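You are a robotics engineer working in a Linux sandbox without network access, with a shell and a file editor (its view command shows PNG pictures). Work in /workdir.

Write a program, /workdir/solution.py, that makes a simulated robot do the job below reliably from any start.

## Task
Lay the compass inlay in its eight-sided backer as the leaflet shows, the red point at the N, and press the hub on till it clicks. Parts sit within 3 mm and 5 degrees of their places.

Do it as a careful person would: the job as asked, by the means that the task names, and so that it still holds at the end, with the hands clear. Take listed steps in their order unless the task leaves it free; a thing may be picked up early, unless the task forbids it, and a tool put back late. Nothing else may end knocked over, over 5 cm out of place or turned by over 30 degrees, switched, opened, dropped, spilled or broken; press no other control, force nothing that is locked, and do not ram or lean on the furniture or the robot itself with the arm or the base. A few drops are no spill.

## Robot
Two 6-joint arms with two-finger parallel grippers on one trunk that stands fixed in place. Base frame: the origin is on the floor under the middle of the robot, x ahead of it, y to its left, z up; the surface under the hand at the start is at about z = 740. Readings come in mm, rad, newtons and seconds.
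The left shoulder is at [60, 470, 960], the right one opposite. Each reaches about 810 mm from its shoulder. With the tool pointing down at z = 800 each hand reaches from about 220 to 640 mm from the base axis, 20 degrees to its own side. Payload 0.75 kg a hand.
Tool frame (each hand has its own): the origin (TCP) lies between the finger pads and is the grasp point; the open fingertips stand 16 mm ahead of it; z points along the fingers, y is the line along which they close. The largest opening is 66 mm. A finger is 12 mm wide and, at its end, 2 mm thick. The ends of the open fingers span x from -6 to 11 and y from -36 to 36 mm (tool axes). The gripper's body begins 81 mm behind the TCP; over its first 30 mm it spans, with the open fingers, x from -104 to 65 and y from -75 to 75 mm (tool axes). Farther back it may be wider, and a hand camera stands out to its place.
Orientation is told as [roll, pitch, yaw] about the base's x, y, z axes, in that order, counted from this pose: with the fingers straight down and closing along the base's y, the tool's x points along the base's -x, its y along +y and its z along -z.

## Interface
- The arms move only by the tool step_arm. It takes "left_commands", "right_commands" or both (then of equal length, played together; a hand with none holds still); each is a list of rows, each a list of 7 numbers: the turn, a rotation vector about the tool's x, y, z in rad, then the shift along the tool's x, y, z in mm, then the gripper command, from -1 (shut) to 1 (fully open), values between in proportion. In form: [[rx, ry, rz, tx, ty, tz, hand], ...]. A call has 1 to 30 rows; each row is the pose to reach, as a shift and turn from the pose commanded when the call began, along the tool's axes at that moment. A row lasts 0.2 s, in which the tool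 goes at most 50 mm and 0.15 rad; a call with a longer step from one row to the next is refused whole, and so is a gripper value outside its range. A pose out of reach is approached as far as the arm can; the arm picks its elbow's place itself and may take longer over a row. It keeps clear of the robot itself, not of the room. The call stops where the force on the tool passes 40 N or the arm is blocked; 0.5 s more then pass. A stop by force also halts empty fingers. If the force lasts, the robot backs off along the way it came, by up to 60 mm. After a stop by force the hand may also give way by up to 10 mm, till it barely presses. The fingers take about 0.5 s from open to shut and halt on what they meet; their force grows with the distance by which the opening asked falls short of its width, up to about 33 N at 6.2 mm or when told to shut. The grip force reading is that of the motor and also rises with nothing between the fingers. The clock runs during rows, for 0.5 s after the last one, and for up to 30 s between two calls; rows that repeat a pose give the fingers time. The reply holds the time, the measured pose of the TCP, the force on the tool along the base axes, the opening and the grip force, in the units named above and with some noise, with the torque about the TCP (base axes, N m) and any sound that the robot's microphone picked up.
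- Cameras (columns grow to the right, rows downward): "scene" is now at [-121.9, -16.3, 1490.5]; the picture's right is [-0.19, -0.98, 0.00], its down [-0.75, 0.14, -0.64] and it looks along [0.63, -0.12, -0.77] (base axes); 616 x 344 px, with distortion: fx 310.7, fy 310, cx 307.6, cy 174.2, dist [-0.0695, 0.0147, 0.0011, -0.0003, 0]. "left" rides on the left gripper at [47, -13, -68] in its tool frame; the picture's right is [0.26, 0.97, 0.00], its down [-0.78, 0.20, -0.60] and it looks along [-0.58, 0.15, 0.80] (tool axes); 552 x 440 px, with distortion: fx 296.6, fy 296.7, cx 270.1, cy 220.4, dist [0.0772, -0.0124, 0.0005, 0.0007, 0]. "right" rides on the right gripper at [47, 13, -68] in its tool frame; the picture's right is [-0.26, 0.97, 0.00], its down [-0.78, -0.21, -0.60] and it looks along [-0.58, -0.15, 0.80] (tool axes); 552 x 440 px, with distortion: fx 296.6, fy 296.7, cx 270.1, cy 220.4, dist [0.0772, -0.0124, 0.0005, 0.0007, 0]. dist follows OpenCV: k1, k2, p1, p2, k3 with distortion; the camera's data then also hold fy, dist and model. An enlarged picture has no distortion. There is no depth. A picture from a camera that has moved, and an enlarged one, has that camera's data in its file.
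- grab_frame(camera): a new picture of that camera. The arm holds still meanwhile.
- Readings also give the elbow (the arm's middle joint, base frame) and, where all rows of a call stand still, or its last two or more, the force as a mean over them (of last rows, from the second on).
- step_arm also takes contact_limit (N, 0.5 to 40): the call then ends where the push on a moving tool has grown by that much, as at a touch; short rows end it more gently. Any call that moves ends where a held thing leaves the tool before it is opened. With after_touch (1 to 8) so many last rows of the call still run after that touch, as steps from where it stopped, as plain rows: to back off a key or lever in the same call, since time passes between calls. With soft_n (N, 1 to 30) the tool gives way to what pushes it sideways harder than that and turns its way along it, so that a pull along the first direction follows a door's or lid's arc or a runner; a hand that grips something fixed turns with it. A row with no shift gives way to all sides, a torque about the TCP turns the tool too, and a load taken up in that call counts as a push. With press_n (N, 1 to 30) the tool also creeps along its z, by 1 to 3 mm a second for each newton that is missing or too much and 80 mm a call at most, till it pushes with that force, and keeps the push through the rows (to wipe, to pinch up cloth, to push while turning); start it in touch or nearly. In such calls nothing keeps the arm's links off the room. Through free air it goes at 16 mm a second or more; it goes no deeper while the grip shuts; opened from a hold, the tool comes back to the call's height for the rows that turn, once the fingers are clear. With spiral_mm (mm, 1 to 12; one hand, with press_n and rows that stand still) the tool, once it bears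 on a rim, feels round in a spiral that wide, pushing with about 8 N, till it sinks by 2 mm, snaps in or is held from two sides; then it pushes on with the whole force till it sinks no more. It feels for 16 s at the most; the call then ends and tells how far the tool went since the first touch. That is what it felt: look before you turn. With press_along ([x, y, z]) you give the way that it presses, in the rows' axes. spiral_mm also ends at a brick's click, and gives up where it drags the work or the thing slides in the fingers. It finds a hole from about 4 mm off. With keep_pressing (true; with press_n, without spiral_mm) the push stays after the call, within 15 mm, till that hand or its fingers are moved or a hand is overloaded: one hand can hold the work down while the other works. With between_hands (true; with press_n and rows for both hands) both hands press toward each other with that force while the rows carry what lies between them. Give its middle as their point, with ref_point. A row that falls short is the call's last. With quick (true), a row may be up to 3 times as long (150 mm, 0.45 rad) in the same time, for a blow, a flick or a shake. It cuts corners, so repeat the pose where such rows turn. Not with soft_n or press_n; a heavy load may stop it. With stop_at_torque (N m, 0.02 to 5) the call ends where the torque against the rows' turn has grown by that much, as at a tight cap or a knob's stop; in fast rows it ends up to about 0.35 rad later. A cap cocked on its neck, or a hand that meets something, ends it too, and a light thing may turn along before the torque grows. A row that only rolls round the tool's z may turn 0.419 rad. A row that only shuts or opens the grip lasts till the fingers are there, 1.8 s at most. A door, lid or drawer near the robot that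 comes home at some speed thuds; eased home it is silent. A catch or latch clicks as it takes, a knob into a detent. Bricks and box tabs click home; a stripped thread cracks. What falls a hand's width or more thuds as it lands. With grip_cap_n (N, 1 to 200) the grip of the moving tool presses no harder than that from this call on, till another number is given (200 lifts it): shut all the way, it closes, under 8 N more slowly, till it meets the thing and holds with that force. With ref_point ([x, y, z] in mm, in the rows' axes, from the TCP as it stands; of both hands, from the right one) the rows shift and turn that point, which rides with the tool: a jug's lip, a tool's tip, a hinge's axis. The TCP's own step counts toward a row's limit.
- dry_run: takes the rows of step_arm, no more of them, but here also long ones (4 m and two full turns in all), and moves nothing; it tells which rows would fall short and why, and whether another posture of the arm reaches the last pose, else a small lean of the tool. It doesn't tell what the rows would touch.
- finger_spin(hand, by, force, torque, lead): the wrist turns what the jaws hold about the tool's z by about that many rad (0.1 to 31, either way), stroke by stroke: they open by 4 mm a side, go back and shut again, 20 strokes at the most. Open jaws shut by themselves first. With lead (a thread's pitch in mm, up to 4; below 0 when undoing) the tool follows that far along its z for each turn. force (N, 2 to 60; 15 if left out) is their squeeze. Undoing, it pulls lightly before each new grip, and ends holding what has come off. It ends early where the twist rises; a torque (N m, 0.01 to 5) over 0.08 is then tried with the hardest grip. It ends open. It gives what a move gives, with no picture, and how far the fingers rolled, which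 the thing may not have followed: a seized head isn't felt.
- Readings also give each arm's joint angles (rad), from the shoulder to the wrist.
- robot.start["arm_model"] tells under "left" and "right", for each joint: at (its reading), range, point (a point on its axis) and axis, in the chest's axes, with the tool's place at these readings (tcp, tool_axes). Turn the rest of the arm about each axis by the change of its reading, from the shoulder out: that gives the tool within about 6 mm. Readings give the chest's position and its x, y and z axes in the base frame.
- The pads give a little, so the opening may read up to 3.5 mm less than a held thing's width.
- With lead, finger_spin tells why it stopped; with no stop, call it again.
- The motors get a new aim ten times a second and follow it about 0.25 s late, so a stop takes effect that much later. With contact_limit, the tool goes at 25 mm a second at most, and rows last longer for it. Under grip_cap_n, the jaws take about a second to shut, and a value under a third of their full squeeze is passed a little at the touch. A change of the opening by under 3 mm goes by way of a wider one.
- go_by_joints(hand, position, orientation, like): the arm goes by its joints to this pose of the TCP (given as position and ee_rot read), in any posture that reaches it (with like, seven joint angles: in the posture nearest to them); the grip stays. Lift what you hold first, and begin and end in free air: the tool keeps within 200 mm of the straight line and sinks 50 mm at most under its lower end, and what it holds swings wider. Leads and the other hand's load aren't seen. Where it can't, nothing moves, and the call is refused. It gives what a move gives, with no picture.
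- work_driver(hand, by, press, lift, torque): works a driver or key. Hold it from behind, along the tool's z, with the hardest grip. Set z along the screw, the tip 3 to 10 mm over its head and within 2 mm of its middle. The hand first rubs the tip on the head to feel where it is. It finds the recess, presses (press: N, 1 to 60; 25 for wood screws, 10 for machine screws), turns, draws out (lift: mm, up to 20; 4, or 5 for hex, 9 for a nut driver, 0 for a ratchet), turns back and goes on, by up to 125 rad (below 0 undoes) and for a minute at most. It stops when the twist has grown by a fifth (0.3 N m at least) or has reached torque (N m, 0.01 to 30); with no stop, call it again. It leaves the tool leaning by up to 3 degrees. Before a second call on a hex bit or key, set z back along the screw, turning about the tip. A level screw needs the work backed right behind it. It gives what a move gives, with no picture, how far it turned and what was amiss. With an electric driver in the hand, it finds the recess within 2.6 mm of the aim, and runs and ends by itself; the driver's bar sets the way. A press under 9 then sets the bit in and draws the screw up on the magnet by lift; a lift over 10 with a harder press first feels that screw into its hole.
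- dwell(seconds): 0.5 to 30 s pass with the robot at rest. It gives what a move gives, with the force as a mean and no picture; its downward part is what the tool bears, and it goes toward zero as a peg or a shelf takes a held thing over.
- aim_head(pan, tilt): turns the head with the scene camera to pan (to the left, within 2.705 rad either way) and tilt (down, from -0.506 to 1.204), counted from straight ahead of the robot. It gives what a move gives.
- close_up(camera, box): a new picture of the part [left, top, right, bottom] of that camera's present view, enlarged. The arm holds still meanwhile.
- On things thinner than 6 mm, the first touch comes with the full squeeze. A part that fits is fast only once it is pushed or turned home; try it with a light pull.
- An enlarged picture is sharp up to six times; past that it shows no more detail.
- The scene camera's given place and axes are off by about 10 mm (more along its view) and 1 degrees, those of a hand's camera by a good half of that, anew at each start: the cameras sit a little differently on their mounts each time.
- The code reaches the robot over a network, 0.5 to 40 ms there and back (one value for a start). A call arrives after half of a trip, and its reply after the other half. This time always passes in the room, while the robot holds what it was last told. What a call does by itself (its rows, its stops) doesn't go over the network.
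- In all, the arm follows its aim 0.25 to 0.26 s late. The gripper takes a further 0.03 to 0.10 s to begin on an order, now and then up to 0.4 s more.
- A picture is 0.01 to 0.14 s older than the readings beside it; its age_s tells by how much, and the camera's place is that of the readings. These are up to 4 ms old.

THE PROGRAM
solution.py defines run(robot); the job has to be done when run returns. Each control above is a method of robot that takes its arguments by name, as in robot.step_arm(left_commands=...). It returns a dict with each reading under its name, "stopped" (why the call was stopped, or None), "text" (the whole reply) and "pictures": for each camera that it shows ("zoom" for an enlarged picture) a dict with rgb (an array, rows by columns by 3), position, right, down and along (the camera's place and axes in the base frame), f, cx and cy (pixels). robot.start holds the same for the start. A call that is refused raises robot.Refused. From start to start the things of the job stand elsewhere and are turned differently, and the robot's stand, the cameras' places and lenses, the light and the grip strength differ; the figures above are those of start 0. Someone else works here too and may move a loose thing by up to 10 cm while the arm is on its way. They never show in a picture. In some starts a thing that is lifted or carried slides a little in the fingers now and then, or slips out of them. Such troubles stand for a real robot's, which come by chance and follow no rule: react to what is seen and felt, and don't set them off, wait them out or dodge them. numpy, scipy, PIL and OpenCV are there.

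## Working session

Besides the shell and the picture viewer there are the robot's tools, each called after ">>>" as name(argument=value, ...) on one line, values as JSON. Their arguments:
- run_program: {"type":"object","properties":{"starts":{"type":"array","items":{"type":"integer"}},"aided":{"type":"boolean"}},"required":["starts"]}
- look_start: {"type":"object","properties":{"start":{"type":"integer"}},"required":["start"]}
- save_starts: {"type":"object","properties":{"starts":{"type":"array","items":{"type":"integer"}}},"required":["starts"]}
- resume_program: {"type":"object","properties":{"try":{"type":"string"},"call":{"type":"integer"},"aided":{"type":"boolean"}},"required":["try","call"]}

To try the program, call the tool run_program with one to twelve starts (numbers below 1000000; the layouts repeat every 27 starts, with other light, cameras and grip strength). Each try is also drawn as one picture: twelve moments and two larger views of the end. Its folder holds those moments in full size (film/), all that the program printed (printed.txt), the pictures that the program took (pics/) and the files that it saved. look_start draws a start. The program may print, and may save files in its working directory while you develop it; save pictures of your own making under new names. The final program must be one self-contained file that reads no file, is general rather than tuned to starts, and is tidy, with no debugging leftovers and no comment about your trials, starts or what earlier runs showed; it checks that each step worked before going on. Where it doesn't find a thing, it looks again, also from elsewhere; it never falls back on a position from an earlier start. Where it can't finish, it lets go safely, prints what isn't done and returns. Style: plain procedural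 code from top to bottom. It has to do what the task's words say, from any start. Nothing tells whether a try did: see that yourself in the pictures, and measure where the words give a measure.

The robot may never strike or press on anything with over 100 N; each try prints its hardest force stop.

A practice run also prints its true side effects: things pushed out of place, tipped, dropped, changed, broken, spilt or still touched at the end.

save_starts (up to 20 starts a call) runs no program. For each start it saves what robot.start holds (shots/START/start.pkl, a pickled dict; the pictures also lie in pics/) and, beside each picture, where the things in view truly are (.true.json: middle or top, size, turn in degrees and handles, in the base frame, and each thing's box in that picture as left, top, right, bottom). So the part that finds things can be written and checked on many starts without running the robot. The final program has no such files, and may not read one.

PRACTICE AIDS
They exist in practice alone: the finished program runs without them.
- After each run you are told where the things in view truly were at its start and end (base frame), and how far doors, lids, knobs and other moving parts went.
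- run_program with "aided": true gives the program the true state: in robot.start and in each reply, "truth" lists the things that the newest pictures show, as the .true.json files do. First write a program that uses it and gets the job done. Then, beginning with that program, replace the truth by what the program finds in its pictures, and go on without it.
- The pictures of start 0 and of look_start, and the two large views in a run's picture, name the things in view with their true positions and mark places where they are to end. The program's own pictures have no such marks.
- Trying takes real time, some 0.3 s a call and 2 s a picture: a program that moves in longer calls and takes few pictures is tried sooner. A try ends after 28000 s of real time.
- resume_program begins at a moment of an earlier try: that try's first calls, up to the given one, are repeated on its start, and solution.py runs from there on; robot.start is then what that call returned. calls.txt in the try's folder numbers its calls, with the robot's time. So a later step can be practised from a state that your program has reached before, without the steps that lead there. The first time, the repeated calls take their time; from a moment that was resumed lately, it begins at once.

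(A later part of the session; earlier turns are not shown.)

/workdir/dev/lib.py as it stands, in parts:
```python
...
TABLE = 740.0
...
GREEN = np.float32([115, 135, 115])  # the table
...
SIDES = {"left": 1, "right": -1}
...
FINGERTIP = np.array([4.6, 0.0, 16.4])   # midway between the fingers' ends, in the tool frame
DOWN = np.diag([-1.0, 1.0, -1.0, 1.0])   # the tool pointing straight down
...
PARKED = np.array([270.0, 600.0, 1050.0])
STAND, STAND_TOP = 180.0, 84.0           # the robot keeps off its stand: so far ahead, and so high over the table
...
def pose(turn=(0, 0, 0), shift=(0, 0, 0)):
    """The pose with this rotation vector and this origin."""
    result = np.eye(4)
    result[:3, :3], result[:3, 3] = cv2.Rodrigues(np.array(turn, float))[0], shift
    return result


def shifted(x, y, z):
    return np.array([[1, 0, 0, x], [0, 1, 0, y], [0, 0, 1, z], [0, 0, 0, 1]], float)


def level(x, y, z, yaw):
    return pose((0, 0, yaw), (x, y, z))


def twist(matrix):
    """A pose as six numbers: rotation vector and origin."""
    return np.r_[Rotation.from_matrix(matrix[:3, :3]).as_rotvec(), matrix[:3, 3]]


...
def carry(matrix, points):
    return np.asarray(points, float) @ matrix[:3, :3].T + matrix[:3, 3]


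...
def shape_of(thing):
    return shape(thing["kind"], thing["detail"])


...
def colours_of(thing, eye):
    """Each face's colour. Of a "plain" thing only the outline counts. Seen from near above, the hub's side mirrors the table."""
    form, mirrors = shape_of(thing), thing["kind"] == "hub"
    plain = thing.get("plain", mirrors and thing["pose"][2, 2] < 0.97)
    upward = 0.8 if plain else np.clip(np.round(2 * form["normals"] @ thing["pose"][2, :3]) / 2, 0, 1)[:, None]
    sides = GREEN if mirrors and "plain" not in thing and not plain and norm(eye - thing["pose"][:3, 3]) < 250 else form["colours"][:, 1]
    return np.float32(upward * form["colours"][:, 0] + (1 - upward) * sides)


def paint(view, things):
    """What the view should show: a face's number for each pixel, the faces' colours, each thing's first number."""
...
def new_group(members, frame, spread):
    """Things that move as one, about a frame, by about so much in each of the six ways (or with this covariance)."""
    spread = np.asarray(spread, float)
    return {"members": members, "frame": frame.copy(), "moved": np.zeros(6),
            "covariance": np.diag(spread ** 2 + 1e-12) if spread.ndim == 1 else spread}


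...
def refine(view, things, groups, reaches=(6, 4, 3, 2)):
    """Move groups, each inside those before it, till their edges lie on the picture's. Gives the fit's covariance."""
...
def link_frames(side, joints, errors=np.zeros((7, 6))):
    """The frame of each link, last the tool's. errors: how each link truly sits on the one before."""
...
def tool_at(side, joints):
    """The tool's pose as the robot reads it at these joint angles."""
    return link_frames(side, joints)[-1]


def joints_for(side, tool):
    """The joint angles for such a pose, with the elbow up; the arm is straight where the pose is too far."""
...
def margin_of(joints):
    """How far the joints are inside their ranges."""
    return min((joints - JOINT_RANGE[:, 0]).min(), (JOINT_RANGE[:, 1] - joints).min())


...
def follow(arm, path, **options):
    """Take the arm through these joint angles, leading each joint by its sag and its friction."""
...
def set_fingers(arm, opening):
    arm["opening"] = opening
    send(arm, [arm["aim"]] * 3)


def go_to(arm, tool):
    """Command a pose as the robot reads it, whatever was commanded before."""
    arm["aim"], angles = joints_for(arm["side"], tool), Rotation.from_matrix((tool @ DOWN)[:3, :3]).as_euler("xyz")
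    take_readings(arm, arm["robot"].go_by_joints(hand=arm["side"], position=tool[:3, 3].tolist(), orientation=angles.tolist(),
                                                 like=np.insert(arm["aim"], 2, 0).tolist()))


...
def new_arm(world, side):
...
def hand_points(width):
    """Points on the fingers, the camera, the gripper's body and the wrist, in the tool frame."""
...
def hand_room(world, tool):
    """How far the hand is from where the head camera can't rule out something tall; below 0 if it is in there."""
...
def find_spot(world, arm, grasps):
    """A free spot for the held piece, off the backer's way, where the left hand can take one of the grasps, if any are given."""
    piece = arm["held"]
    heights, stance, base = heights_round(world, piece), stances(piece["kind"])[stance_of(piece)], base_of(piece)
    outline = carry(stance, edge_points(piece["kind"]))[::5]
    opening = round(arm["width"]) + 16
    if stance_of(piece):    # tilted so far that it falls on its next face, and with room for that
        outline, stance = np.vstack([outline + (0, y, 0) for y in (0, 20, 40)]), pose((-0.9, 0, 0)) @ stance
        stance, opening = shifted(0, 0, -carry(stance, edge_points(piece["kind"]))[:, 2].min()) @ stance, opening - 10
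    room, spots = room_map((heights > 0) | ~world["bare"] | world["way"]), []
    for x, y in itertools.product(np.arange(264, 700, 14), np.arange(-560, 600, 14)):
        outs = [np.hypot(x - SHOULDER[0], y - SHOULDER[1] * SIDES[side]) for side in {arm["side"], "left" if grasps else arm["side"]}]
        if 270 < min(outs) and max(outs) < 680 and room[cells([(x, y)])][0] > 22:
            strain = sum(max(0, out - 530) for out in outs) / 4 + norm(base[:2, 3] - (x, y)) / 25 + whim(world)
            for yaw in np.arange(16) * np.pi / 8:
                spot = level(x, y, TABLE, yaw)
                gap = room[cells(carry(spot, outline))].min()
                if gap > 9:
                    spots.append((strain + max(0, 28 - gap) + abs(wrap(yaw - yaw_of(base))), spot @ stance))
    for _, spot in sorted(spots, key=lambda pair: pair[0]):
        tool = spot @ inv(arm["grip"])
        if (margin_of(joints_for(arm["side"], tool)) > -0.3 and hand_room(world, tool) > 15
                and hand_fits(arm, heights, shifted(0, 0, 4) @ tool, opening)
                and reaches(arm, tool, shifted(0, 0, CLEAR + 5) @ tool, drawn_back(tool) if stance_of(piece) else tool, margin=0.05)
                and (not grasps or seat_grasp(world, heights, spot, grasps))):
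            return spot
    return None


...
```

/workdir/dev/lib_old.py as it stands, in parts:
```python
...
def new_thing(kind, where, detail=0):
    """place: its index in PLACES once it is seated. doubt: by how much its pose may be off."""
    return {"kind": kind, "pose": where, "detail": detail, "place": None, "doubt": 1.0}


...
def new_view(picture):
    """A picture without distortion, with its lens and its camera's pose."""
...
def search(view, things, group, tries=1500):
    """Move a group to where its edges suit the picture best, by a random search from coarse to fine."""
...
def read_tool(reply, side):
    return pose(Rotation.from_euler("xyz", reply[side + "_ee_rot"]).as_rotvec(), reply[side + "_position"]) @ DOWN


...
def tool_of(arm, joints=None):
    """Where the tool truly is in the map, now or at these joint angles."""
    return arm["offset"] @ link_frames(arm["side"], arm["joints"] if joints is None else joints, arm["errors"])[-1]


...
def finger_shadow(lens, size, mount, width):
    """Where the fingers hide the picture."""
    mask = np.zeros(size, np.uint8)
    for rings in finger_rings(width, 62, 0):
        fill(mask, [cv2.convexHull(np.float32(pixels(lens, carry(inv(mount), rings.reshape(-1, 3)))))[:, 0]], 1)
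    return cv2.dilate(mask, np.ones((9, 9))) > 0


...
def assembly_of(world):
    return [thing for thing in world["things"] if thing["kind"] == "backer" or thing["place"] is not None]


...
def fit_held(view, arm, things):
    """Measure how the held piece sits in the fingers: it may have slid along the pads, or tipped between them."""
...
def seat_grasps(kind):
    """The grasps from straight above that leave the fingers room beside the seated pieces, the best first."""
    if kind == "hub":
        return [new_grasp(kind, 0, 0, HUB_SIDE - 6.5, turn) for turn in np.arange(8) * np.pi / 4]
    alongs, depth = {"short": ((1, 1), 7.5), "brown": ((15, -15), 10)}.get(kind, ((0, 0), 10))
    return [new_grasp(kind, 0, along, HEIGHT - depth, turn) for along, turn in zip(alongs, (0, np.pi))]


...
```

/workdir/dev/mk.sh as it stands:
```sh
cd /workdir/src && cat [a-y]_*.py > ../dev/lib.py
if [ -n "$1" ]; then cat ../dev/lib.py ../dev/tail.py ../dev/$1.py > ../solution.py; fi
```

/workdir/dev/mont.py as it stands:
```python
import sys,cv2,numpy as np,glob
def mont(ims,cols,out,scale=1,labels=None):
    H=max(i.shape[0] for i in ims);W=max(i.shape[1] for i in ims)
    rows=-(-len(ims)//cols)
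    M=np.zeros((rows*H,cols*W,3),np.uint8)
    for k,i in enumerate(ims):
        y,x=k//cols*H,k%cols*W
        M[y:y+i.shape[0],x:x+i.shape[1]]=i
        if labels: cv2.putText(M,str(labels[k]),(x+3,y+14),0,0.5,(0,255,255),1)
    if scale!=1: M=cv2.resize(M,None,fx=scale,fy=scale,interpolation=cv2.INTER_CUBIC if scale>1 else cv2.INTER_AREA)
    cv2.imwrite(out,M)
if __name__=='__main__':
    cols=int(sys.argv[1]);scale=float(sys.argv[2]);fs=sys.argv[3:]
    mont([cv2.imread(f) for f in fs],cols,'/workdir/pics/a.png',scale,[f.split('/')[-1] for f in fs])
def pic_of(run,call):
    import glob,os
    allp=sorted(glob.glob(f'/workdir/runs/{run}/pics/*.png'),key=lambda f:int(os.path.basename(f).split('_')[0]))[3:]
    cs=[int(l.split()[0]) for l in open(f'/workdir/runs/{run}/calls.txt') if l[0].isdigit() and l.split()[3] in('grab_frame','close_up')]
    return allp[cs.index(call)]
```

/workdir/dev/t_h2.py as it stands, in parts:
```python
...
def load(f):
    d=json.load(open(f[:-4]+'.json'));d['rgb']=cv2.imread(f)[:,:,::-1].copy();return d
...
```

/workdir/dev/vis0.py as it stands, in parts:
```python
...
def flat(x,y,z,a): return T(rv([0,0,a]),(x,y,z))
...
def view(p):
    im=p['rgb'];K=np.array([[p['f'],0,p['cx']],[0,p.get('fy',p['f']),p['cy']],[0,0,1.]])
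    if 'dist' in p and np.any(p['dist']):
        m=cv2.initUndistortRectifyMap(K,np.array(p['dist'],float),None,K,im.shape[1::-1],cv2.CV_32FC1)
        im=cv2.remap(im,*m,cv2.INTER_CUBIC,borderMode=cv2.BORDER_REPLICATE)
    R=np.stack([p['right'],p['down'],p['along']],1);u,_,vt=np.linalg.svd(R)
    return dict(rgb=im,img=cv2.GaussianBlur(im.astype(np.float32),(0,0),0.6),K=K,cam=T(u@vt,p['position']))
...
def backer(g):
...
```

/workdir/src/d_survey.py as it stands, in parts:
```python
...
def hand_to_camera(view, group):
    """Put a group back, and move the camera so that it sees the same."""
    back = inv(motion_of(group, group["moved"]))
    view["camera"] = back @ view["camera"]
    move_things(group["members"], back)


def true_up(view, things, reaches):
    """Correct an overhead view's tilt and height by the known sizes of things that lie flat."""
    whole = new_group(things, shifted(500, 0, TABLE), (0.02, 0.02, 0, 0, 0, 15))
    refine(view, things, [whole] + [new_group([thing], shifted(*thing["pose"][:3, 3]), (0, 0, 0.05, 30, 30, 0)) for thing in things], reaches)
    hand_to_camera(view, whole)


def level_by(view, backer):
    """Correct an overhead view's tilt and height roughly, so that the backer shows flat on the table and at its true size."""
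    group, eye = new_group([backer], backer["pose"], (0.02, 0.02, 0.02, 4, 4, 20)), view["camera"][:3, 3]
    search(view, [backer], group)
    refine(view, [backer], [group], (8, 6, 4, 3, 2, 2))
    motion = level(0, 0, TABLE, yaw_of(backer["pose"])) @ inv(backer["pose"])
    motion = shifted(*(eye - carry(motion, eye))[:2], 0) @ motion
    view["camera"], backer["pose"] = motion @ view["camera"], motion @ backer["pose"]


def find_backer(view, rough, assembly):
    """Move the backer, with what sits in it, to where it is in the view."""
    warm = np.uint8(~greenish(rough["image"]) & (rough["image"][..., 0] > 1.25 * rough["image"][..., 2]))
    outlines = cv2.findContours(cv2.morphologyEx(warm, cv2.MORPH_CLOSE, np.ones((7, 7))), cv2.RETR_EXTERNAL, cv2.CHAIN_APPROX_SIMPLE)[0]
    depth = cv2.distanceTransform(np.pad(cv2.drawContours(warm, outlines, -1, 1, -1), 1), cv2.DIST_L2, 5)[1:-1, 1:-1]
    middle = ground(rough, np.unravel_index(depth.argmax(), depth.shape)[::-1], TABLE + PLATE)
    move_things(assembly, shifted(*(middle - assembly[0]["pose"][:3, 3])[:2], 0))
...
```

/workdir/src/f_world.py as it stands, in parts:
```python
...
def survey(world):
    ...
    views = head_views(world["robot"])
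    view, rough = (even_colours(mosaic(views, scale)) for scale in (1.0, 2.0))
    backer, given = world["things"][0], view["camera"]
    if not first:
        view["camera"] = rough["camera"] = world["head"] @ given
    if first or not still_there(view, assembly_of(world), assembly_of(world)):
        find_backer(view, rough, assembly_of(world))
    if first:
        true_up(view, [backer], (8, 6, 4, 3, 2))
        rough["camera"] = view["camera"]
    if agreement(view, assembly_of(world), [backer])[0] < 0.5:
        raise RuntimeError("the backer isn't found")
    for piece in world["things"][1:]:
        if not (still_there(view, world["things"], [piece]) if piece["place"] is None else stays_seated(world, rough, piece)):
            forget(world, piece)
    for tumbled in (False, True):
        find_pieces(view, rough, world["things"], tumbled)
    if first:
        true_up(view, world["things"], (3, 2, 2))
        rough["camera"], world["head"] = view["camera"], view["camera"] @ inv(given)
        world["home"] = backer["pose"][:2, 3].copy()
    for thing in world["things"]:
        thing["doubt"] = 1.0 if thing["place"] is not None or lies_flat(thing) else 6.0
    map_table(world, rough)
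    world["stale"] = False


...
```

```bash
cd /workdir; python3 - <<'E'
import sys;sys.path.insert(0,'dev');from sub import *
sub('d_survey.py',('''def true_up(view, things, reaches):
    """Correct an overhead view's tilt and height by the known sizes of things that lie flat."""
    whole = new_group(things, shifted(500, 0, TABLE), (0.02, 0.02, 0, 0, 0, 15))
    refine(view, things, [whole] + [new_group([thing], shifted(*thing["pose"][:3, 3]), (0, 0, 0.05, 30, 30, 0)) for thing in things], reaches)
    hand_to_camera(view, whole)


''',''),('''    view["camera"], backer["pose"] = motion @ view["camera"], motion @ backer["pose"]
''','''    view["camera"], backer["pose"] = motion @ view["camera"], motion @ backer["pose"]


def true_up(view, things):
    """Correct the same finely, by the known sizes of all things that lie flat."""
    whole = new_group(things, shifted(500, 0, TABLE), (0.02, 0.02, 0, 0, 0, 15))
    refine(view, things, [whole] + [new_group([thing], shifted(*thing["pose"][:3, 3]), (0, 0, 0.05, 30, 30, 0)) for thing in things], (3, 2, 2))
    hand_to_camera(view, whole)
'''))
sub('f_world.py',('true_up(view, [backer], (8, 6, 4, 3, 2))','level_by(view, backer)'),('true_up(view, world["things"], (3, 2, 2))','true_up(view, world["things"])'),
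('[backer])[0] < 0.5:','[backer])[0] < (0.8 if first else 0.5):'))
E
sh dev/mk.sh main0; cat src/c_arm.py; grep -n -B6 -A3 "TROUBLE" runs/038_start39/log.txt | cut -c1-260 | head -40
```

```text
# ---------------------------------------------------------------- the arms
def link_frames(side, joints, errors=np.zeros((7, 6))):
    """The frame of each link, last the tool's. errors: how each link truly sits on the one before."""
    roll, pitch = np.array([0, 0, -SIDES[side]]), np.array([0, 1, 0])
    links = ((0, 0, 0), UPPER_ARM, (0, 0, 0), (0, 0, FOREARM), (0, 0, 0), (0, 0, HAND))
    frames = [shifted(*SHOULDER * (1, SIDES[side], 1)) @ untwist(errors[0])]
    for axis, angle, link, error in zip((roll, pitch, pitch, roll, pitch, roll), joints, links, errors[1:]):
        frames.append(frames[-1] @ pose(axis * angle) @ shifted(*link) @ untwist(error))
    return frames


def tool_at(side, joints):
    """The tool's pose as the robot reads it at these joint angles."""
    return link_frames(side, joints)[-1]


def joints_for(side, tool):
    """The joint angles for such a pose, with the elbow up; the arm is straight where the pose is too far."""
    sign, upper = SIDES[side], norm(UPPER_ARM)
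    wrist = tool[:3, 3] - HAND * tool[:3, 2] - SHOULDER * (1, sign, 1)
    bearing, out, distance = np.arctan2(wrist[1], wrist[0]), np.hypot(*wrist[:2]), norm(wrist)
    rise = np.arctan2(out, wrist[2]) - np.arccos(min(1, (upper ** 2 + distance ** 2 - FOREARM ** 2) / (2 * upper * distance)))
    fall = np.arctan2(out - upper * np.sin(rise), wrist[2] - upper * np.cos(rise))
    lift = rise - np.arctan2(UPPER_ARM[0], UPPER_ARM[2])
    rest = (pose((0, 0, bearing)) @ pose((0, fall, 0)))[:3, :3].T @ tool[:3, :3]
    return np.array([-sign * bearing, lift, fall - lift, -sign * np.arctan2(rest[1, 2], rest[0, 2]),
                     np.arccos(np.clip(rest[2, 2], -1, 1)), -sign * np.arctan2(rest[2, 1], -rest[2, 0])])


def margin_of(joints):
    """How far the joints are inside their ranges."""
    return min((joints - JOINT_RANGE[:, 0]).min(), (JOINT_RANGE[:, 1] - joints).min())


def read_tool(reply, side):
    return pose(Rotation.from_euler("xyz", reply[side + "_ee_rot"]).as_rotvec(), reply[side + "_position"]) @ DOWN


def take_readings(arm, reply):
    arm["joints"] = joints_for(arm["side"], read_tool(reply, arm["side"]))
    arm["width"], arm["heard"] = reply[arm["side"] + "_width"], arm["heard"] + reply["text"].lower()


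def tool_of(arm, joints=None):
    """Where the tool truly is in the map, now or at these joint angles."""
    return arm["offset"] @ link_frames(arm["side"], arm["joints"] if joints is None else joints, arm["errors"])[-1]


def joints_to(arm, target):
    """The joint angles at which the tool truly has this pose."""
    joints = joints_for(arm["side"], target)
    for _ in range(4):
        joints = joints_for(arm["side"], tool_at(arm["side"], joints) @ inv(tool_of(arm, joints)) @ target)
    return joints


def reaches(arm, *targets, margin=0.0):
    return all(margin_of(joints_to(arm, target)) > margin for target in targets)


def error_slopes(arm, joints):
    """The modelled tool's pose, and how each of the links' errors turns and shifts it."""
    frames, blocks = link_frames(arm["side"], joints, arm["errors"]), []
    for frame in frames:
        axes = frame[:3, :3]
        blocks.append(np.block([[axes, np.zeros((3, 3))], [np.cross(axes.T, frames[-1][:3, 3] - frame[:3, 3]).T, axes]]))
    return frames[-1], np.hstack(blocks)


def learn_errors(arm):
    """Fit the links' errors to all that the hand camera has told of the tool's pose."""
    prior = 1 / LINK_ERRORS.ravel() ** 2
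    for _ in range(2):
        weights, pull = np.diag(prior), -prior * arm["errors"].ravel()
        for joints, expected, information, evidence in arm["sightings"]:
            tool, slopes = error_slopes(arm, joints)
            apart = np.r_[twist(tool @ inv(expected))[:3], (tool - expected)[:3, 3]]
            weights, pull = weights + slopes.T @ information @ slopes, pull + slopes.T @ (evidence - information @ apart)
        arm["covariance"] = inv(weights)
        arm["errors"] = arm["errors"] + (arm["covariance"] @ pull).reshape(7, 6)


def sag_and_friction(joints):
    """By how much each joint sinks from its command, and by how much it trails it."""
    upper, fore, hand = np.sin(np.cumsum(joints[[1, 2, 4]]) + (np.arctan2(UPPER_ARM[0], UPPER_ARM[2]), 0, 0))
    lever = (norm(UPPER_ARM) * upper + FOREARM * fore) / 500
    return np.array([0, 25.4 * lever - 5.2, 9 * fore, 0, 10 * hand - 0.7, 0]) / 1000, np.array([2, 6.2 + 8.5 * lever, 7, 3, 3.3, 3.5]) / 1000


def send(arm, aims, **options):
    """Command these joint angles, one row each."""
    for first in range(0, len(aims), 30):
        part, back = aims[first:first + 30], inv(tool_at(arm["side"], arm["aim"]))
        rows = [[*twist(back @ tool_at(arm["side"], aim)), min(arm["opening"] / 33 - 1, 1)] for aim in part]
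        reply = arm["robot"].step_arm(**{arm["side"] + "_commands": np.array(rows).tolist()}, **options)
        take_readings(arm, reply)
        arm["aim"] = part[-1]
        if reply["stopped"]:
            arm["aim"] = arm["joints"]
            raise RuntimeError(reply["stopped"])


def follow(arm, path, **options):
    """Take the arm through these joint angles, leading each joint by its sag and its friction."""
    aims, behind, slack = [arm["aim"]], arm["joints"], 0.002
    for joints in path:
        behind = np.clip(behind, joints - slack, joints + slack)
        sag, friction = sag_and_friction(joints)
        aim = joints - sag + friction * (joints - behind) / slack
        step = twist(inv(tool_at(arm["side"], aims[-1])) @ tool_at(arm["side"], aim))
        aims += list(np.linspace(aims[-1], aim, 2 + int(max(norm(step[:3]) / 0.135, norm(step[3:]) / 45)))[1:])
    send(arm, aims[1:], **options)


def straight_path(arm, targets, pace):
    """The joint angles along straight lines through these poses, about so far apart."""
    path, start = [], tool_of(arm)
    for target in targets:
        step = twist(inv(start) @ target)
        rows = 1 + int(max(norm(step[:3]) * 250, norm(step[3:])) / pace)
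        path += [joints_to(arm, start @ untwist(step * (row + 1) / rows)) for row in range(rows)]
        start = target
    return path


def glide(arm, *targets, pace=8.0):
    path = straight_path(arm, targets, pace)
    if min(map(margin_of, path)) < -0.09:
        raise RuntimeError(f"a move is out of the {arm['side']} arm's reach")
    follow(arm, path)


def lowest_point(arm, tool):
    """The height of the lowest part of the hand and of what it holds."""
    points = hand_points(arm["width"])
    if arm["held"]:
        points = np.vstack([points, carry(arm["grip"], shape_of(arm["held"])["starts"])])
    return carry(tool, points)[:, 2].min()


def lifted(arm, tool, height):
    """This pose, raised till the hand and what it holds are at least so high over the table."""
    return shifted(0, 0, max(0, TABLE + height - lowest_point(arm, tool))) @ tool


def lift_clear(arm, height=CLEAR):
    """Lift the hand and its load to this height over the table, as straight as the joints allow."""
    if lowest_point(arm, tool_of(arm)) < TABLE + height - 6:
        follow(arm, straight_path(arm, [lifted(arm, tool_of(arm), height)], 8))


def swing(arm, start, goal):
    """The tool's poses on a way by the joints, with its height changing evenly."""
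    ends = tool_of(arm, start), tool_of(arm, goal)
    rows = 3 + int(max(norm((goal - start) * (17, 14, 12, 8, 8, 8)), norm((ends[1] - ends[0])[:3, 3]) / 30) * 1.25)
    shares, heights = np.linspace(0, 1, rows + 1)[1:], [lowest_point(arm, end) for end in ends]
    shares = 0.6 * shares + 0.4 * shares ** 2 * (3 - 2 * shares)
    tools = [tool_of(arm, start + (goal - start) * share) for share in shares]
    return [shifted(0, 0, np.interp(share, (0, 1), heights) - lowest_point(arm, tool)) @ tool for share, tool in zip(shares, tools)]


def clear_route(arm, over):
    """A way to this pose that keeps off tall things: the direct one, else the best by a point further in or higher up."""
    start, goal, routes = arm["joints"], joints_to(arm, over), []
    enough = min(20, *(hand_room(arm["world"], end) - 2 for end in (tool_of(arm), over)))
    detours = [[]]
    for (x, y, z), spin in itertools.product(((380, 340, 0), (300, 420, 0), (480, 280, 0), (420, 360, 200)), (start[5], goal[5])):
        point = lifted(arm, level(x, y * SIDES[arm["side"]], TABLE, 0) @ DOWN, CLEAR + 10 + z)
        detours.append([np.r_[joints_to(arm, point)[:5], spin]])
    for detour in detours:
        stops = [start, *detour, goal]
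        route = [tool for leg in zip(stops, stops[1:]) for tool in swing(arm, *leg)]
        routes.append((sum(max(0, enough - hand_room(arm["world"], tool)) for tool in route), route))
        if routes[-1][0] == 0:
            break
    note("route", len(routes), enough, [r[0] for r in routes]) if len(routes) > 1 or enough < 10 else None
    return min(routes, key=lambda pair: pair[0])[1]


def travel(arm, target):
    """Rise clear of everything on the table, swing over and sink to the target."""
    lift_clear(arm)
    arm["offset"] = np.eye(4)
    over = lifted(arm, target, CLEAR)
    sinking = np.linspace(over, target, 2 + int((over - target)[2, 3] / 10))[1:]
    follow(arm, [joints_to(arm, tool) for tool in [*clear_route(arm, over), *sinking]])


def set_fingers(arm, opening):
    arm["opening"] = opening
    send(arm, [arm["aim"]] * 3)


def go_to(arm, tool):
    """Command a pose as the robot reads it, whatever was commanded before."""
    arm["aim"], angles = joints_for(arm["side"], tool), Rotation.from_matrix((tool @ DOWN)[:3, :3]).as_euler("xyz")
    take_readings(arm, arm["robot"].go_by_joints(hand=arm["side"], position=tool[:3, 3].tolist(), orientation=angles.tolist(),
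                                                 like=np.insert(arm["aim"], 2, 0).tolist()))


def park(arm):
    """Take the hand out of the head camera's view."""
    if lowest_point(arm, tool_of(arm)) < TABLE + 200:
        travel(arm, level(330, 330 * SIDES[arm["side"]], TABLE + 260, 0) @ DOWN)
    go_to(arm, shifted(*PARKED * (1, SIDES[arm["side"]], 1)) @ DOWN)
    arm["parked"] = True


292-[459]   look r found 0  off [ 0. -0. -0.] [-0.  0.  0.] held True w 31.1 chg [ 0.3 -0.1  0.1 -0.   0.3 -0.4]
293-[459]   put [334. -14.] -90.0 0.0
294-[461] REPLY step_arm None ["right hand out of reach, approached as far as the arm can: row 30 (row 30: the arm would meet the robot's body; short by 4.0 mm and 0.0 rad)"]
295-[462] REPLY step_arm None ["right hand out of reach, approached as far as the arm can: row 1 (row 1: the arm would meet the robot's body; short by 7.0 mm and 0.0 rad)"]
296-[463] REPLY step_arm None ["right hand out of reach, approached as far as the arm can: row 5 (row 5: the arm would meet the robot's body; short by 7.0 mm and 0.0 rad)"]
297-[463]   miss [ -0.7   1.  -37.3]
298:[463] !! TROUBLE RuntimeError('something lies on the spot')
299-[467]   held [1. 1. 1. 1. 1. 1. 1. 1.]
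300-[467]   look r found 1 stale off [-0.1 -0.  -0. ] [-0.1 -0.2  0.1] held True w 31.1 chg [ 0.1 -0.1 -0.   0.  -0.  -0. ]
301-[467]   put [334. -28.] -90.0 0.0
302-[468] REPLY step_arm None ["right hand out of reach, approached as far as the arm can: row 7 (row 7: the arm would meet the robot's body; short by 3.0 mm and 0.0 rad)"]
303-[469] REPLY step_arm None ["right hand out of reach, approached as far as the arm can: row 4 (row 4: the arm would meet the robot's body; short by 5.0 mm and 0.0 rad)"]
304-[469]   miss [ -0.8  -3.3 -45.4]
305:[469] !! TROUBLE RuntimeError('something lies on the spot')
306-[473]   held [1. 1. 1. 1. 1. 1. 1. 1.]
307-[473]   look r found 1 stale off [-0. -0.  0.] [-0.1 -0.   0.1] held True w 31.1 chg [ 0.1 -0.1 -0.   0.  -0.  -0. ]
308-[473]   put [376. -70.] -90.0 0.0
```

```bash
cd /workdir; cat dev/main_stand.py; sed -n 283,292p runs/038_start39/log.txt | cut -c1-200; sed -n 308,314p runs/038_start39/log.txt | cut -c1-200
```

```text
def run(robot):
    world={'robot':robot};arm=new_arm(world,'left')
    follow(arm,[joints_for('left',t) for t in np.linspace(tool_at('left',arm['joints']),shifted(330,100,900)@DOWN,8)])
    first=True
    for opening in (66,40):
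      set_fingers(arm,opening)
      back=inv(tool_at('left',arm['aim']))
      for yaw,lean in ((90,0),(-90,0),(90,15),(-90,15),(90,30),(0,0),(180,0),(0,20),(180,20),(45,0),(45,20)):
        res=[]
        for z in (8,25):
          lo,hi=150,330
          for _ in range(6):
            x=(lo+hi)/2
            T=shifted(x,0,TABLE+z)@pose((0,np.radians(lean),0))@level(0,0,0,np.radians(yaw))@DOWN@shifted(*-FINGERTIP)
            rows=[[*twist(back@M),opening/33-1] for M in (shifted(0,0,60)@T,T)]
            try: o=robot.dry_run(left_commands=np.array(rows).tolist());t=o['text']
            except robot.Refused as e: t='refused '+str(e)
            if first: say(x,t[:400])
            if 'body' in t or 'short' in t and 'no row' not in t.lower() and 'none' not in t.lower(): lo=x;why=t
            else: hi=x
          first=False
          res.append(round(hi))
        say('open',opening,'yaw',yaw,'lean',lean,res,why[:110].replace('\n',' '))
[449]   look l found 1  off [-0.   0.1 -0. ] [-0.1  0.1  0.1]
[449]   check 0.21 -0.23 [ 0.  -0.2] [  1. 335.]
[449] == checkpoint 14 1054s
[449] pick r orange [ 682 -208    0  -50] lean [35.  0.] at [0.  0.  6.6] open 54.0
[451]   route 8.0 20.0 [ 66.   50.4 139.6 381.5 744.6  65.2 100.    0. ]
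[455]   look r found 1  off [-0.  -0.1 -0. ] [ 0.  -0.1 -0.2]
[456]   miss [-1.3  0.1 -1.7]
[458]   w 31.1 of 31.8
[459]   held [1. 1. 1. 1. 1. 1. 1. 1.]
[459]   look r found 0  off [ 0. -0. -0.] [-0.  0.  0.] held True w 31.1 chg [ 0.3 -0.1  0.1 -0.   0.3 -0.4]
[473]   put [376. -70.] -90.0 0.0
[475]   miss [-1.  -1.6 -2.6]
[489] survey 18 backer [420 225   0  -2] missing [] strays [] 1129s
[489] pick r orange [ 742 -412    0  -97] lean [35.  0.] at [0.  0.  6.6] open 54.0
[489]   route 8.0 20.0 [326.2  49.   95.5 417.1 643.6 140.5 188.1   0. ]
[492]   look r found 1  off [-0.  -0.1 -0. ] [ 0.4  0.  -0.6]
[493]   miss [-0.9  0.1  0.4]
```

```bash
cd /workdir; cat > dev/main_stand2.py <<'E'
def run(robot):
    world={'robot':robot};out=[];rng=np.random.default_rng(1)
    for side in('right','left'):
        sg=SIDES[side];arm=new_arm(world,side)
        follow(arm,[joints_for(side,t) for t in np.linspace(tool_at(side,arm['joints']),shifted(420,130*sg,900)@DOWN,8)])
        set_fingers(arm,48);back=inv(tool_at(side,arm['aim']));n=0
        while n<45:
            y=rng.uniform(-120,260)*sg;lean=np.radians(rng.uniform(10,50));az=rng.uniform(-1.9,1.9);yaw=rng.uniform(-2.2,2.2);z=rng.uniform(5,20)
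            R=pose((0,0,az))@pose((0,-lean,0))@pose((0,0,-az))@level(0,0,0,yaw)@DOWN@shifted(*-FINGERTIP)
            if margin_of(joints_for(side,shifted(400,y,TABLE+z)@R))<0.05 or margin_of(joints_for(side,shifted(300,y,TABLE+z)@R))<0.0: continue
            n+=1;lo,hi=200,430;why=''
            for _ in range(6):
                x=(lo+hi)/2;T=shifted(x,y,TABLE+z)@R
                rows=[[*twist(back@M),48/33-1] for M in (shifted(460,y,TABLE+80)@R,shifted(460,y,TABLE+z)@R,T)]
                try: t=robot.dry_run(**{side+'_commands':np.array(rows).tolist()})['text']
                except robot.Refused as e: t='refused '+str(e)
                if 'row 3' in t: lo=x;why=t
                else: hi=x
            out.append((side,shifted(hi,y,TABLE+z)@R,why))
        go_to(arm, shifted(*PARKED * (1, sg, 1)) @ DOWN)
    pickle.dump(out,open('stand.pkl','wb'))
E
sh dev/mk.sh main_stand2
```

```text
(no output)
```

>>> run_program(starts=[0])

```text
start 0: the program ran to its end; ended at 24 s after 546 calls; force stops 0; side effects: none; picture: runs/039_start0/film.png
truly, at the start (base frame, mm): north point middle [675.0, 211.0, 751.0], turned -83.0 degrees; long point middle [564.0, 268.0, 751.0], turned -93.0 degrees; long point middle [745.0, 279.0, 751.0], turned -95.0 degrees; long point middle [560.0, 447.0, 751.0], turned -107.0 degrees; short point middle [456.0, 222.0, 751.0], turned -113.0 degrees; short point middle [507.0, 319.0, 751.0], turned 92.0 degrees; short point middle [350.0, 299.0, 751.0], turned -4.0 degrees; short point middle [456.0, 415.0, 751.0], turned -94.0 degrees; brown border piece middle [455.0, -208.0, 751.0], turned 167.0 degrees; orange border piece middle [715.0, -280.0, 751.0], turned -2.0 degrees; brown border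 piece middle [492.0, -368.0, 751.0], turned -1.0 degrees; orange border piece middle [639.0, -431.0, 751.0], turned 31.0 degrees; brown border piece middle [405.0, -283.0, 751.0], turned 11.0 degrees; orange border piece middle [654.0, -202.0, 751.0], turned -8.0 degrees; brown border piece middle [657.0, -342.0, 751.0], turned 3.0 degrees; orange border piece middle [336.0, -387.0, 751.0], turned -161.0 degrees
truly, at the end (base frame, mm): north point middle [675.0, 211.0, 751.0], turned -83.0 degrees; long point middle [564.0, 268.0, 751.0], turned -93.0 degrees; long point middle [745.0, 279.0, 751.0], turned -95.0 degrees; long point middle [560.0, 447.0, 751.0], turned -107.0 degrees; short point middle [456.0, 222.0, 751.0], turned -113.0 degrees; short point middle [507.0, 319.0, 751.0], turned 92.0 degrees; short point middle [350.0, 299.0, 751.0], turned -4.0 degrees; short point middle [456.0, 415.0, 751.0], turned -94.0 degrees; brown border piece middle [455.0, -208.0, 751.0], turned 167.0 degrees; orange border piece middle [715.0, -280.0, 751.0], turned -2.0 degrees; brown border piece middle [492.0, -368.0, 751.0], turned -1.0 degrees; orange border piece middle [639.0, -431.0, 751.0], turned 31.0 degrees; brown border piece middle [405.0, -283.0, 751.0], turned 11.0 degrees; orange border piece middle [654.0, -202.0, 751.0], turned -8.0 degrees; brown border piece middle [657.0, -342.0, 751.0], turned 3.0 degrees; orange border piece middle [336.0, -387.0, 751.0], turned -161.0 degrees
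```

```bash
cd /workdir; cat > dev/t_stand.py <<'E'
from t_seated import *
out=pickle.load(open('runs/039_start0/stand.pkl','rb'))
print(set(re.sub(r'[\d.]+','#',w)[:140] for s,T,w in out))
rows=[]
for side,T,why in out:
    if 'body' not in why: continue
    F=link_frames(side,joints_for(side,T));P=carry(T,hand_points(48));low=P[P[:,2]<TABLE+STAND_TOP]
    rows.append([T[0,3],T[1,3]*SIDES[side],np.degrees(np.arccos(-T[2,2])),*F[4][:3,3],low[:,0].min(),P[:,0].min(),*P[P[:,0].argmin()][1:]])
R=np.array(rows);R[:,4]=abs(R[:,4]);R[:,8]=abs(R[:,8]);print(len(R));print('tcpx y lean | wrist xyz | lowminx | minx y z');print(R[np.argsort(-R[:,6])].round().astype(int))
E
python3 dev/t_stand.py
```

```text
{'', "right hand would fall short: row # (row #: the arm would meet the robot's body; short by # mm and # rad; another posture of the arm reaches ", "left hand would fall short: row # (row #: the arm would meet the robot's body; short by # mm and # rad; another posture of the arm reaches t", 'right hand would fall short: row # (row #: joint # at its end (# is at the shoulder); short by # mm and # rad; another posture of the arm re', "right hand would fall short: row # (row #: the arm would meet the robot's body; short by # mm and # rad; no clear posture reaches the last p", "left hand would fall short: row # (row #: the arm would meet the robot's body; short by # mm and # rad; no clear posture reaches the last po"}
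78
tcpx y lean | wrist xyz | lowminx | minx y z
[[265  25  15 215  21 968 198 150  21 862]
 [251  47  11 240  84 958 191 148  44 873]
 [241   9  26 250  95 952 186 156   3 865]
 [229  43  15 239  94 967 184 134  62 854]
 [238 106  11 223  70 965 182 131  77 873]
 [237 108  30 255 207 942 180 154  71 888]
 [237 174  13 228 219 965 178 136 176 884]
 [267 -28  19 216  10 958 177 155 104 875]
 [269 239  40 226 360 912 177 159 260 861]
 [278 237  26 215 176 940 177 163 224 938]
 [266  68  25 191 106 943 175 143  55 934]
 [225 208  27 254 296 950 174 145 281 837]
 [247 139  24 251  59 950 174 173 203 880]
 [260 248  45 234 387 905 174 154 293 862]
 [225   4  33 249 110 940 173 141  77 830]
 [287 -20  27 198  30 948 173 143   7 922]
 [257 179  40 238  53 921 172 157 146 877]
 [232 195  12 219 235 971 172 139 266 873]
 [247  95  27 248 185 943 172 172 187 805]
 [264  72  20 200  44 951 169 147   4 927]
 [314  92  49 166  68 888 168 127 116 854]
 [229 -49  24 230  32 947 168 132   0 827]
 [236 -18  10 206   1 971 165 121   3 872]
 [249  70  45 221 208 908 165 145 109 870]
 [271 188  21 208 155 961 164 152 120 937]
 [282 148  34 204  67 927 164 143 101 915]
 [250 133  16 195 120 963 164 136 156 949]
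 [273 126  41 221   4 907 164 154  99 849]
 [269  55  15 220  36 958 164 154   2 850]
 [268 -15  19 213  18 965 164 153  48 853]
 [281 157  32 198  94 933 164 138 129 917]
 [277 185  19 213 186 957 163 151  98 847]
 [231 176  11 220 212 966 161 126 194 878]
 [232 195  41 233 328 919 160 134 239 835]
 [234 185  19 218 120 953 160 126 142 863]
 [278  68  25 200 104 942 159 138  80 920]
 [236 234  46 230 378 903 159 138 295 864]
 [271 153  28 230  71 934 158 158  32 804]
 [228 175  34 230 286 934 158 130 216 834]
 [271 -13  32 168  10 937 158 123  41 917]
 [269 161  18 214 137 965 158 147 118 854]
 [274 120  43 220 244 915 157 157 246 775]
 [248 230  12 208 234 959 157 149 294 859]
 [262  74  15 217  97 964 155 147 120 857]
 [278 133  28 190 104 942 155 127 115 913]
 [263 104  13 224  84 959 154 147  68 854]
 [276  51  45 148 111 915 153 105  57 899]
 [287 116  31 187  91 935 149 131 125 908]
 [295  94  42 162  93 909 148 114 122 867]
 [271  80  34 175  24 939 146 123   4 900]
 [276  36  43 147  10 906 146 105  42 859]
 [224 233  27 242 321 944 145 145 315 820]
 [225  36  17 228  94 964 145 145 153 819]
 [254 174  23 206 113 949 144 135 116 840]
 [257 161  41 215  36 909 144 136 102 829]
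 [274 -39  34 163  52 935 143 113  87 900]
 [251  57  14 209  79 957 143 135  35 859]
 [278 143  49 197  18 902 143 135  21 868]
 [255 -35  23 178  22 951 142 117   1 924]
 [284 177  35 184 120 922 142 125 149 896]
 [291  -4  43 157  21 910 142 106  33 863]
 [235 130  23 220  54 946 141 138  48 845]
 [308 178  50 156 192 895 141 110 198 841]
 [263 156  24 217  88 954 140 131  62 830]
 [297  53  36 192   4 925 139 135   6 885]
 [250 106  11 212  96 960 138 131  97 858]
 [280 229  46 182 124 909 138 121 136 875]
 [273  44  34 162  45 937 136 108  17 901]
 [263  67  11 226  66 961 135 128  12 856]
 [291  31  49 157 100 898 133 106  95 849]
 [271 161  21 199 157 960 133 120 109 837]
 [240  44  14 197  68 966 132 124  89 860]
 [237 -54  18 194   9 963 131 123   5 855]
 [211 -70  28 203  23 945 131 129  37 839]
 [218 -53  29 211  44 942 130 128  45 841]
 [239 185  40 267  61 916 128 128  97 811]
 [271  60  44 135  84 905 128  87 104 858]
 [235 242  26 186 170 950 122 112 226 858]]
```

```bash
cd /workdir; python3 - <<'E'
import sys;sys.path.insert(0,'dev');from sub import *
sub('g_handling.py',('''        if (margin_of(joints_for(arm["side"], tool)) > -0.3 and hand_room(world, tool) > 15
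                and hand_fits''','''        if (margin_of(joints_for(arm["side"], tool)) > -0.3 and hand_room(world, tool) > 15
                and carry(tool, hand_points(opening))[:, 0].min() > STAND + 10 and hand_fits'''))
sub('b_vision.py',('''    form, mirrors = shape_of(thing), thing["kind"] == "hub"
    plain = thing.get("plain", mirrors and thing["pose"][2, 2] < 0.97)
    upward = 0.8 if plain else np.clip(np.round(2 * form["normals"] @ thing["pose"][2, :3]) / 2, 0, 1)[:, None]
    sides = GREEN if mirrors and "plain" not in thing and not plain and norm(eye - thing["pose"][:3, 3]) < 250 else form["colours"][:, 1]
    return np.float32(upward * form["colours"][:, 0] + (1 - upward) * sides)
''','''    form, mirrors = shape_of(thing), thing["kind"] == "hub"
    upward, sides = np.clip(np.round(2 * form["normals"] @ thing["pose"][2, :3]) / 2, 0, 1)[:, None], form["colours"][:, 1]
    if thing.get("plain", mirrors and thing["pose"][2, 2] < 0.97):
        upward = 0.8
    elif mirrors and norm(eye - thing["pose"][:3, 3]) < 250:
        sides = GREEN
    return np.float32(upward * form["colours"][:, 0] + (1 - upward) * sides)
'''))
E
cp dev/lib.py dev/lib_old.py; sh dev/mk.sh main0; cat dev/t_h2.py | head -20; grep -h -B1 "w 36\.\|w 35\.\|w 37\." runs/03[78]*/log.txt | grep "held \[" | cut -c1-100 | head -40
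```

```text
import sys,pickle,json
sys.path.insert(0,'/workdir/dev')
from lib import *
import lib
from mont import mont,pic_of
np.set_printoptions(suppress=True,precision=2,linewidth=200)
def load(f):
    d=json.load(open(f[:-4]+'.json'));d['rgb']=cv2.imread(f)[:,:,::-1].copy();return d
def setup(run,c,ck,width):
    s=int(run.split('start')[1])
    n,w=pickle.load(open(f'runs/{run}/ck/{ck}.pkl','rb'))
    st=pickle.load(open(f'shots/{s}/start.pkl','rb'))
    nominal=inv(read_tool(st,'left'))@new_view(st['pictures']['left'])['camera']
    view=new_view(load(pic_of(run,c)));arm=w['arms']['left'];arm['world']=w
    arm['joints']=joints_for('left',view['camera']@inv(nominal));arm['offset']=np.eye(4);arm['width']=width
    view['camera']=tool_of(arm)@arm['mount']
    view["blind"] |= finger_shadow(view["lens"], view["blind"].shape, arm["mount"], arm["width"])
    kind=PLACES[ck][0];arm['held']=new_thing(kind,np.eye(4));things=assembly_of(w)
    g=inv(min(seat_grasps(kind),key=lambda g:abs(wrap(yaw_of(seat_of(w,ck)@g['tool']@DOWN)-yaw_of(tool_of(arm)@DOWN))))['tool'])
    return view,arm,things,g
[76]   held [0.9 0.9 0.2 0.  0.1 0.  0.  0.9]
[558]   held [0.8 0.9 0.9 0.1 0.1 0.2 0.  0.8 0.8 0.8 0.7 0.7]
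[68]   held [1.  1.  0.1 1.  0.  0.  0.  1. ]
[636]   held [0.9 0.1 0.9 0.2 0.1 0.2 0.  0.9 0.8 0.8 0.7 0.7]
[42]   held [0.9 0.9 0.1 0.  0.1 0.  0.  0.9 0.9 0.8 0.8 0.7]
[601]   held [0.7 0.1 0.7 0.2 0.1 0.  0.  0.7 0.7 0.7 0.7 0.6]
[87]   held [0.9 0.9 0.9 0.  0.  0.  0.  0.9 0.8 0.8 0.8 0.7]
[554]   held [0.8 0.1 0.8 0.2 0.1 0.  0.  0.8 0.8 0.7 0.2 0.7]
[87]   held [0.8 0.8 0.8 0.  0.  0.  0.  0.8 0.8 0.8 0.7 0.7]
[540]   held [0.8 0.1 0.8 0.1 0.1 0.  0.  0.8 0.8 0.7 0.7 0.7]
[110]   held [0.9 0.9 0.1 0.  0.  0.  0.  0.9]
[610]   held [0.8 0.1 0.8 0.2 0.  0.2 0.  0.8 0.7 0.7 0.6 0.6]
[108]   held [0.8 0.8 0.8 0.  0.  0.  0.  0.8 0.8 0.8 0.8 0.7]
[573]   held [0.7 0.7 0.7 0.1 0.  0.2 0.  0.7 0.7 0.7 0.6 0.6]
[100]   held [0.9 0.9 0.2 0.9 0.1 0.  0.  0.9]
[560]   held [0.8 0.1 0.8 0.2 0.  0.2 0.  0.8 0.8 0.7 0.7 0.6]
[84]   held [0.8 0.8 0.8 0.  0.  0.  0.  0.8 0.8 0.8 0.7 0.7]
[645]   held [0.8 0.1 0.8 0.2 0.  0.1 0.  0.7 0.8 0.7 0.7 0.7]
[76]   held [0.8 0.8 0.1 0.  0.  0.  0.  0.8 0.8 0.7 0.7 0.7]
[558]   held [0.8 0.  0.1 0.1 0.1 0.2 0.  0.8 0.8 0.7 0.7 0.6]
[100]   held [0.8 0.8 0.1 0.  0.  0.  0.  0.8 0.8 0.7 0.1 0.6]
[760]   held [0.7 0.1 0.7 0.2 0.1 0.  0.1 0.7 0.7 0.7 0.6 0.6]
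[64]   held [0.7 0.7 0.7 0.  0.  0.  0.  0.7 0.7 0.7 0.6 0.6]
[551]   held [0.7 0.7 0.7 0.1 0.  0.2 0.  0.7 0.6 0.6 0.6 0.5]
[94]   held [0.8 0.8 0.8 0.  0.1 0.  0.  0.8 0.8 0.8 0.7 0.7]
[539]   held [0.8 0.1 0.8 0.1 0.1 0.2 0.  0.8 0.8 0.7 0.7 0.7]
[75]   held [0.9 0.9 0.  0.  0.  0.  0.  0.9 0.8 0.8 0.8 0.7]
[567]   held [0.7 0.1 0.2 0.1 0.  0.2 0.  0.7 0.7 0.6 0.6 0.6]
[56]   held [0.8 0.8 0.1 0.  0.  0.  0.  0.8 0.8 0.8 0.7 0.7]
[591]   held [0.7 0.1 0.7 0.1 0.1 0.1 0.  0.7 0.7 0.6 0.6 0.6]
[103]   held [0.8 0.8 0.8 0.  0.  0.  0.  0.8 0.8 0.8 0.1 0.7]
[607]   held [0.8 0.  0.8 0.1 0.1 0.3 0.  0.8 0.8 0.7 0.1 0.7]
```

```bash
cd /workdir; cat > dev/t_h5.py <<'E'
import sys,glob,re
sys.path.insert(0,'/workdir/dev')
from t_h2 import *
import lib_old
from multiprocessing import Pool
cv2.setNumThreads(1)
fits=[]
lib.note=lib_old.note=lambda *a:fits.append(max(a[1]))
def setup2(run,c,width):
    n,w=pickle.load(open(f'runs/{run}/ck/16.pkl','rb'))
    st=pickle.load(open(f'shots/1/start.pkl','rb'))
    nominal=inv(read_tool(st,'left'))@new_view(st['pictures']['left'])['camera']
    view=new_view(load(pic_of(run,c)));arm=w['arms']['left'];arm['world']=w
    arm['joints']=joints_for('left',view['camera']@inv(nominal));arm['offset']=np.eye(4);arm['width']=width
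    view['camera']=tool_of(arm)@arm['mount']
    view["blind"] |= finger_shadow(view["lens"], view["blind"].shape, arm["mount"], arm["width"])
    arm['held']=new_thing('hub',np.eye(4));return view,arm,assembly_of(w),inv(seat_grasps('hub')[0]['tool'])
cases=[]
for f in sorted(glob.glob('runs/03[78]_start*/log.txt')):
    run=f.split('/')[1];L=open(f).read().split('\n')
    l=[l for l in L if re.search(r'look l.* w 3[567]\.',l)][-1];cases.append((run,int(l.split(']')[0][1:]),float(l.split(' w ')[1].split()[0])))
def one(case):
    view,arm,things,g=setup2(*case);out=[]
    for L in (lib_old,lib):
        arm['grip']=shifted(1.5,0,0)@g;L.fit_held(view,arm,things);t=twist(arm['grip']@inv(g));out+=[fits[-1],np.degrees(t[1]),*(arm['grip']-g)[:3,3]]
    return out
if __name__=='__main__':
    R=np.array(Pool(2).map(one,cases));print(R);print(R.mean(0),R.std(0))
E
python3 dev/t_h5.py
```

```text
[[ 0.87  0.09 -0.62  0.11  0.2   0.87  0.14 -0.4   0.14 -0.04]
 [ 0.85 -0.48 -1.68  0.11 -1.21  0.82  0.47 -0.47  0.04 -2.46]
 [ 0.71 -0.13  0.06  0.02 -0.53  0.74 -0.09  0.23  0.05 -0.72]
 [ 0.82 -0.34 -1.49  0.03 -0.68  0.72 -0.36 -1.46  0.02 -0.71]
 [ 0.73 -0.65 -2.45 -0.02 -1.52  0.77 -0.61 -2.28  0.01 -1.7 ]
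 [ 0.76 -0.49 -2.07  0.03 -1.18  0.81  0.63 -0.83 -0.02 -2.57]
 [ 0.69 -0.26 -1.8   0.17 -0.67  0.74  0.54 -0.88  0.09 -1.67]
 [ 0.72 -0.56 -1.77  0.1  -1.07  0.75 -0.36 -1.15  0.15 -1.93]
 [ 0.78  1.72  0.7  -0.3  -1.86  0.78  1.74  0.74 -0.33 -1.89]
 [ 0.74 -0.6  -3.27  0.01 -1.33  0.73  0.14 -2.18 -0.05 -2.59]
 [ 0.73 -0.4  -1.04 -0.11 -0.94  0.72 -0.4  -0.98 -0.11 -1.01]
 [ 0.66  1.45  1.5  -0.05 -2.46  0.62 -0.32 -0.37  0.23 -0.8 ]
 [ 0.76 -0.84 -3.61  0.12 -1.76  0.71 -0.83 -3.54  0.15 -1.84]
 [ 0.78 -0.23 -0.54  0.1  -0.41  0.76  0.3   0.14  0.08 -1.1 ]
 [ 0.74 -0.22  0.91 -0.02 -0.43  0.75 -0.2   1.01  0.01 -0.53]
 [ 0.76 -0.26 -1.56  0.09 -0.43  0.73 -0.21 -1.5   0.1  -0.49]]
[ 0.76 -0.14 -1.17  0.02 -1.02  0.75  0.04 -0.87  0.04 -1.38] [0.05 0.69 1.4  0.11 0.65 0.05 0.6  1.14 0.12 0.78]
```

```bash
cd /workdir; for f in runs/03[78]_start*/log.txt; do python3 - $f <<'E'
import sys,re
L=open(sys.argv[1]).read().split('\n');i=max(k for k,l in enumerate(L) if 'pick l hub' in l);j=next(k for k in range(i,len(L)) if 'check' in L[k])
print(sys.argv[1][9:16],' | '.join(re.sub(r'\s+',' ',l.split(']',1)[1].split('F')[0]) for l in L[i:j] if re.search(r'\]\s+(in) ',l))[:200])
E
done
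```

```text
start28  in [-0.1 -0.2 -0.1 0.7 -0.4 1.5]  |  in [-0. -0.2 0.1 0.5 0.1 -0.7] 
start30  in [ 0.3 0.2 -0. -0.1 1.2 0.8]  |  in [ 0. 0.1 0. 0.3 0.8 -1.2] 
start32  in [ 0. -0.1 0.2 0.2 -0.2 1.2]  |  in [-0. -0.1 0.2 0. -0. -0. ] 
start33  in [ 0.2 -0.1 -0.1 0.2 0.9 2.4]  |  in [-0. -0.2 -0.1 0.7 0.1 -1. ] 
start34  in [-0.1 -0.1 0.1 -0.2 0.6 0.9]  |  in [ 0.1 0.2 -0. 0.2 0.2 -1. ] 
start36  in [ 0.2 -0. 0.2 0.1 0.1 1.2]  |  in [-0.1 0.1 0.2 -0.3 -0.1 -0.8] 
start40  in [-0.2 0.3 0.2 -0.3 0.2 1.7]  |  in [-0.1 0. 0.2 0.2 0.3 -1.1] 
start44  in [-0. -0.1 -0.1 -0.5 0.3 1.9]  |  in [ 0.1 0.1 0. 0.2 0.5 -1.2] 
start27  in [ 0.2 0.3 -0.3 -1.4 0.3 1.8]  |  in [ 0. 0.1 -0.3 -0.5 -0. 0.5] 
start29  in [-0.1 -0.1 0.3 -0.1 0. 2. ]  |  in [ 0. -0.1 0.2 0.9 -0.1 -0.7] 
start31  in [ 0.2 -0.1 0.1 -0. 0.5 1.7]  |  in [-0. 0. 0. 0.4 0.2 -0.8] 
start35  in [-0.1 -0.1 0.2 0.1 0.5 1.6]  |  in [ 0.1 -0.1 0. 0.5 0.1 -1.1] 
start38  in [ 0.3 0.1 0.1 -0.1 1.1 2.1]  |  in [-0. -0. -0. 0.4 0.6 -0.9] 
start39  in [ 0.2 0.1 0.1 -0. 0.7 1.7]  |  in [ 0. -0.2 0.1 0.4 0.5 -1.3] 
start57  in [ 0.2 -0.1 0.1 0.2 0.3 1.4]  |  in [ 0. -0.1 0.1 0.6 0.5 -1.6] 
start67  in [ 0. 0.2 -0.1 -0. 0.1 2.3]  |  in [ 0.1 0. -0. 0.9 -0.2 -1.3] 
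```

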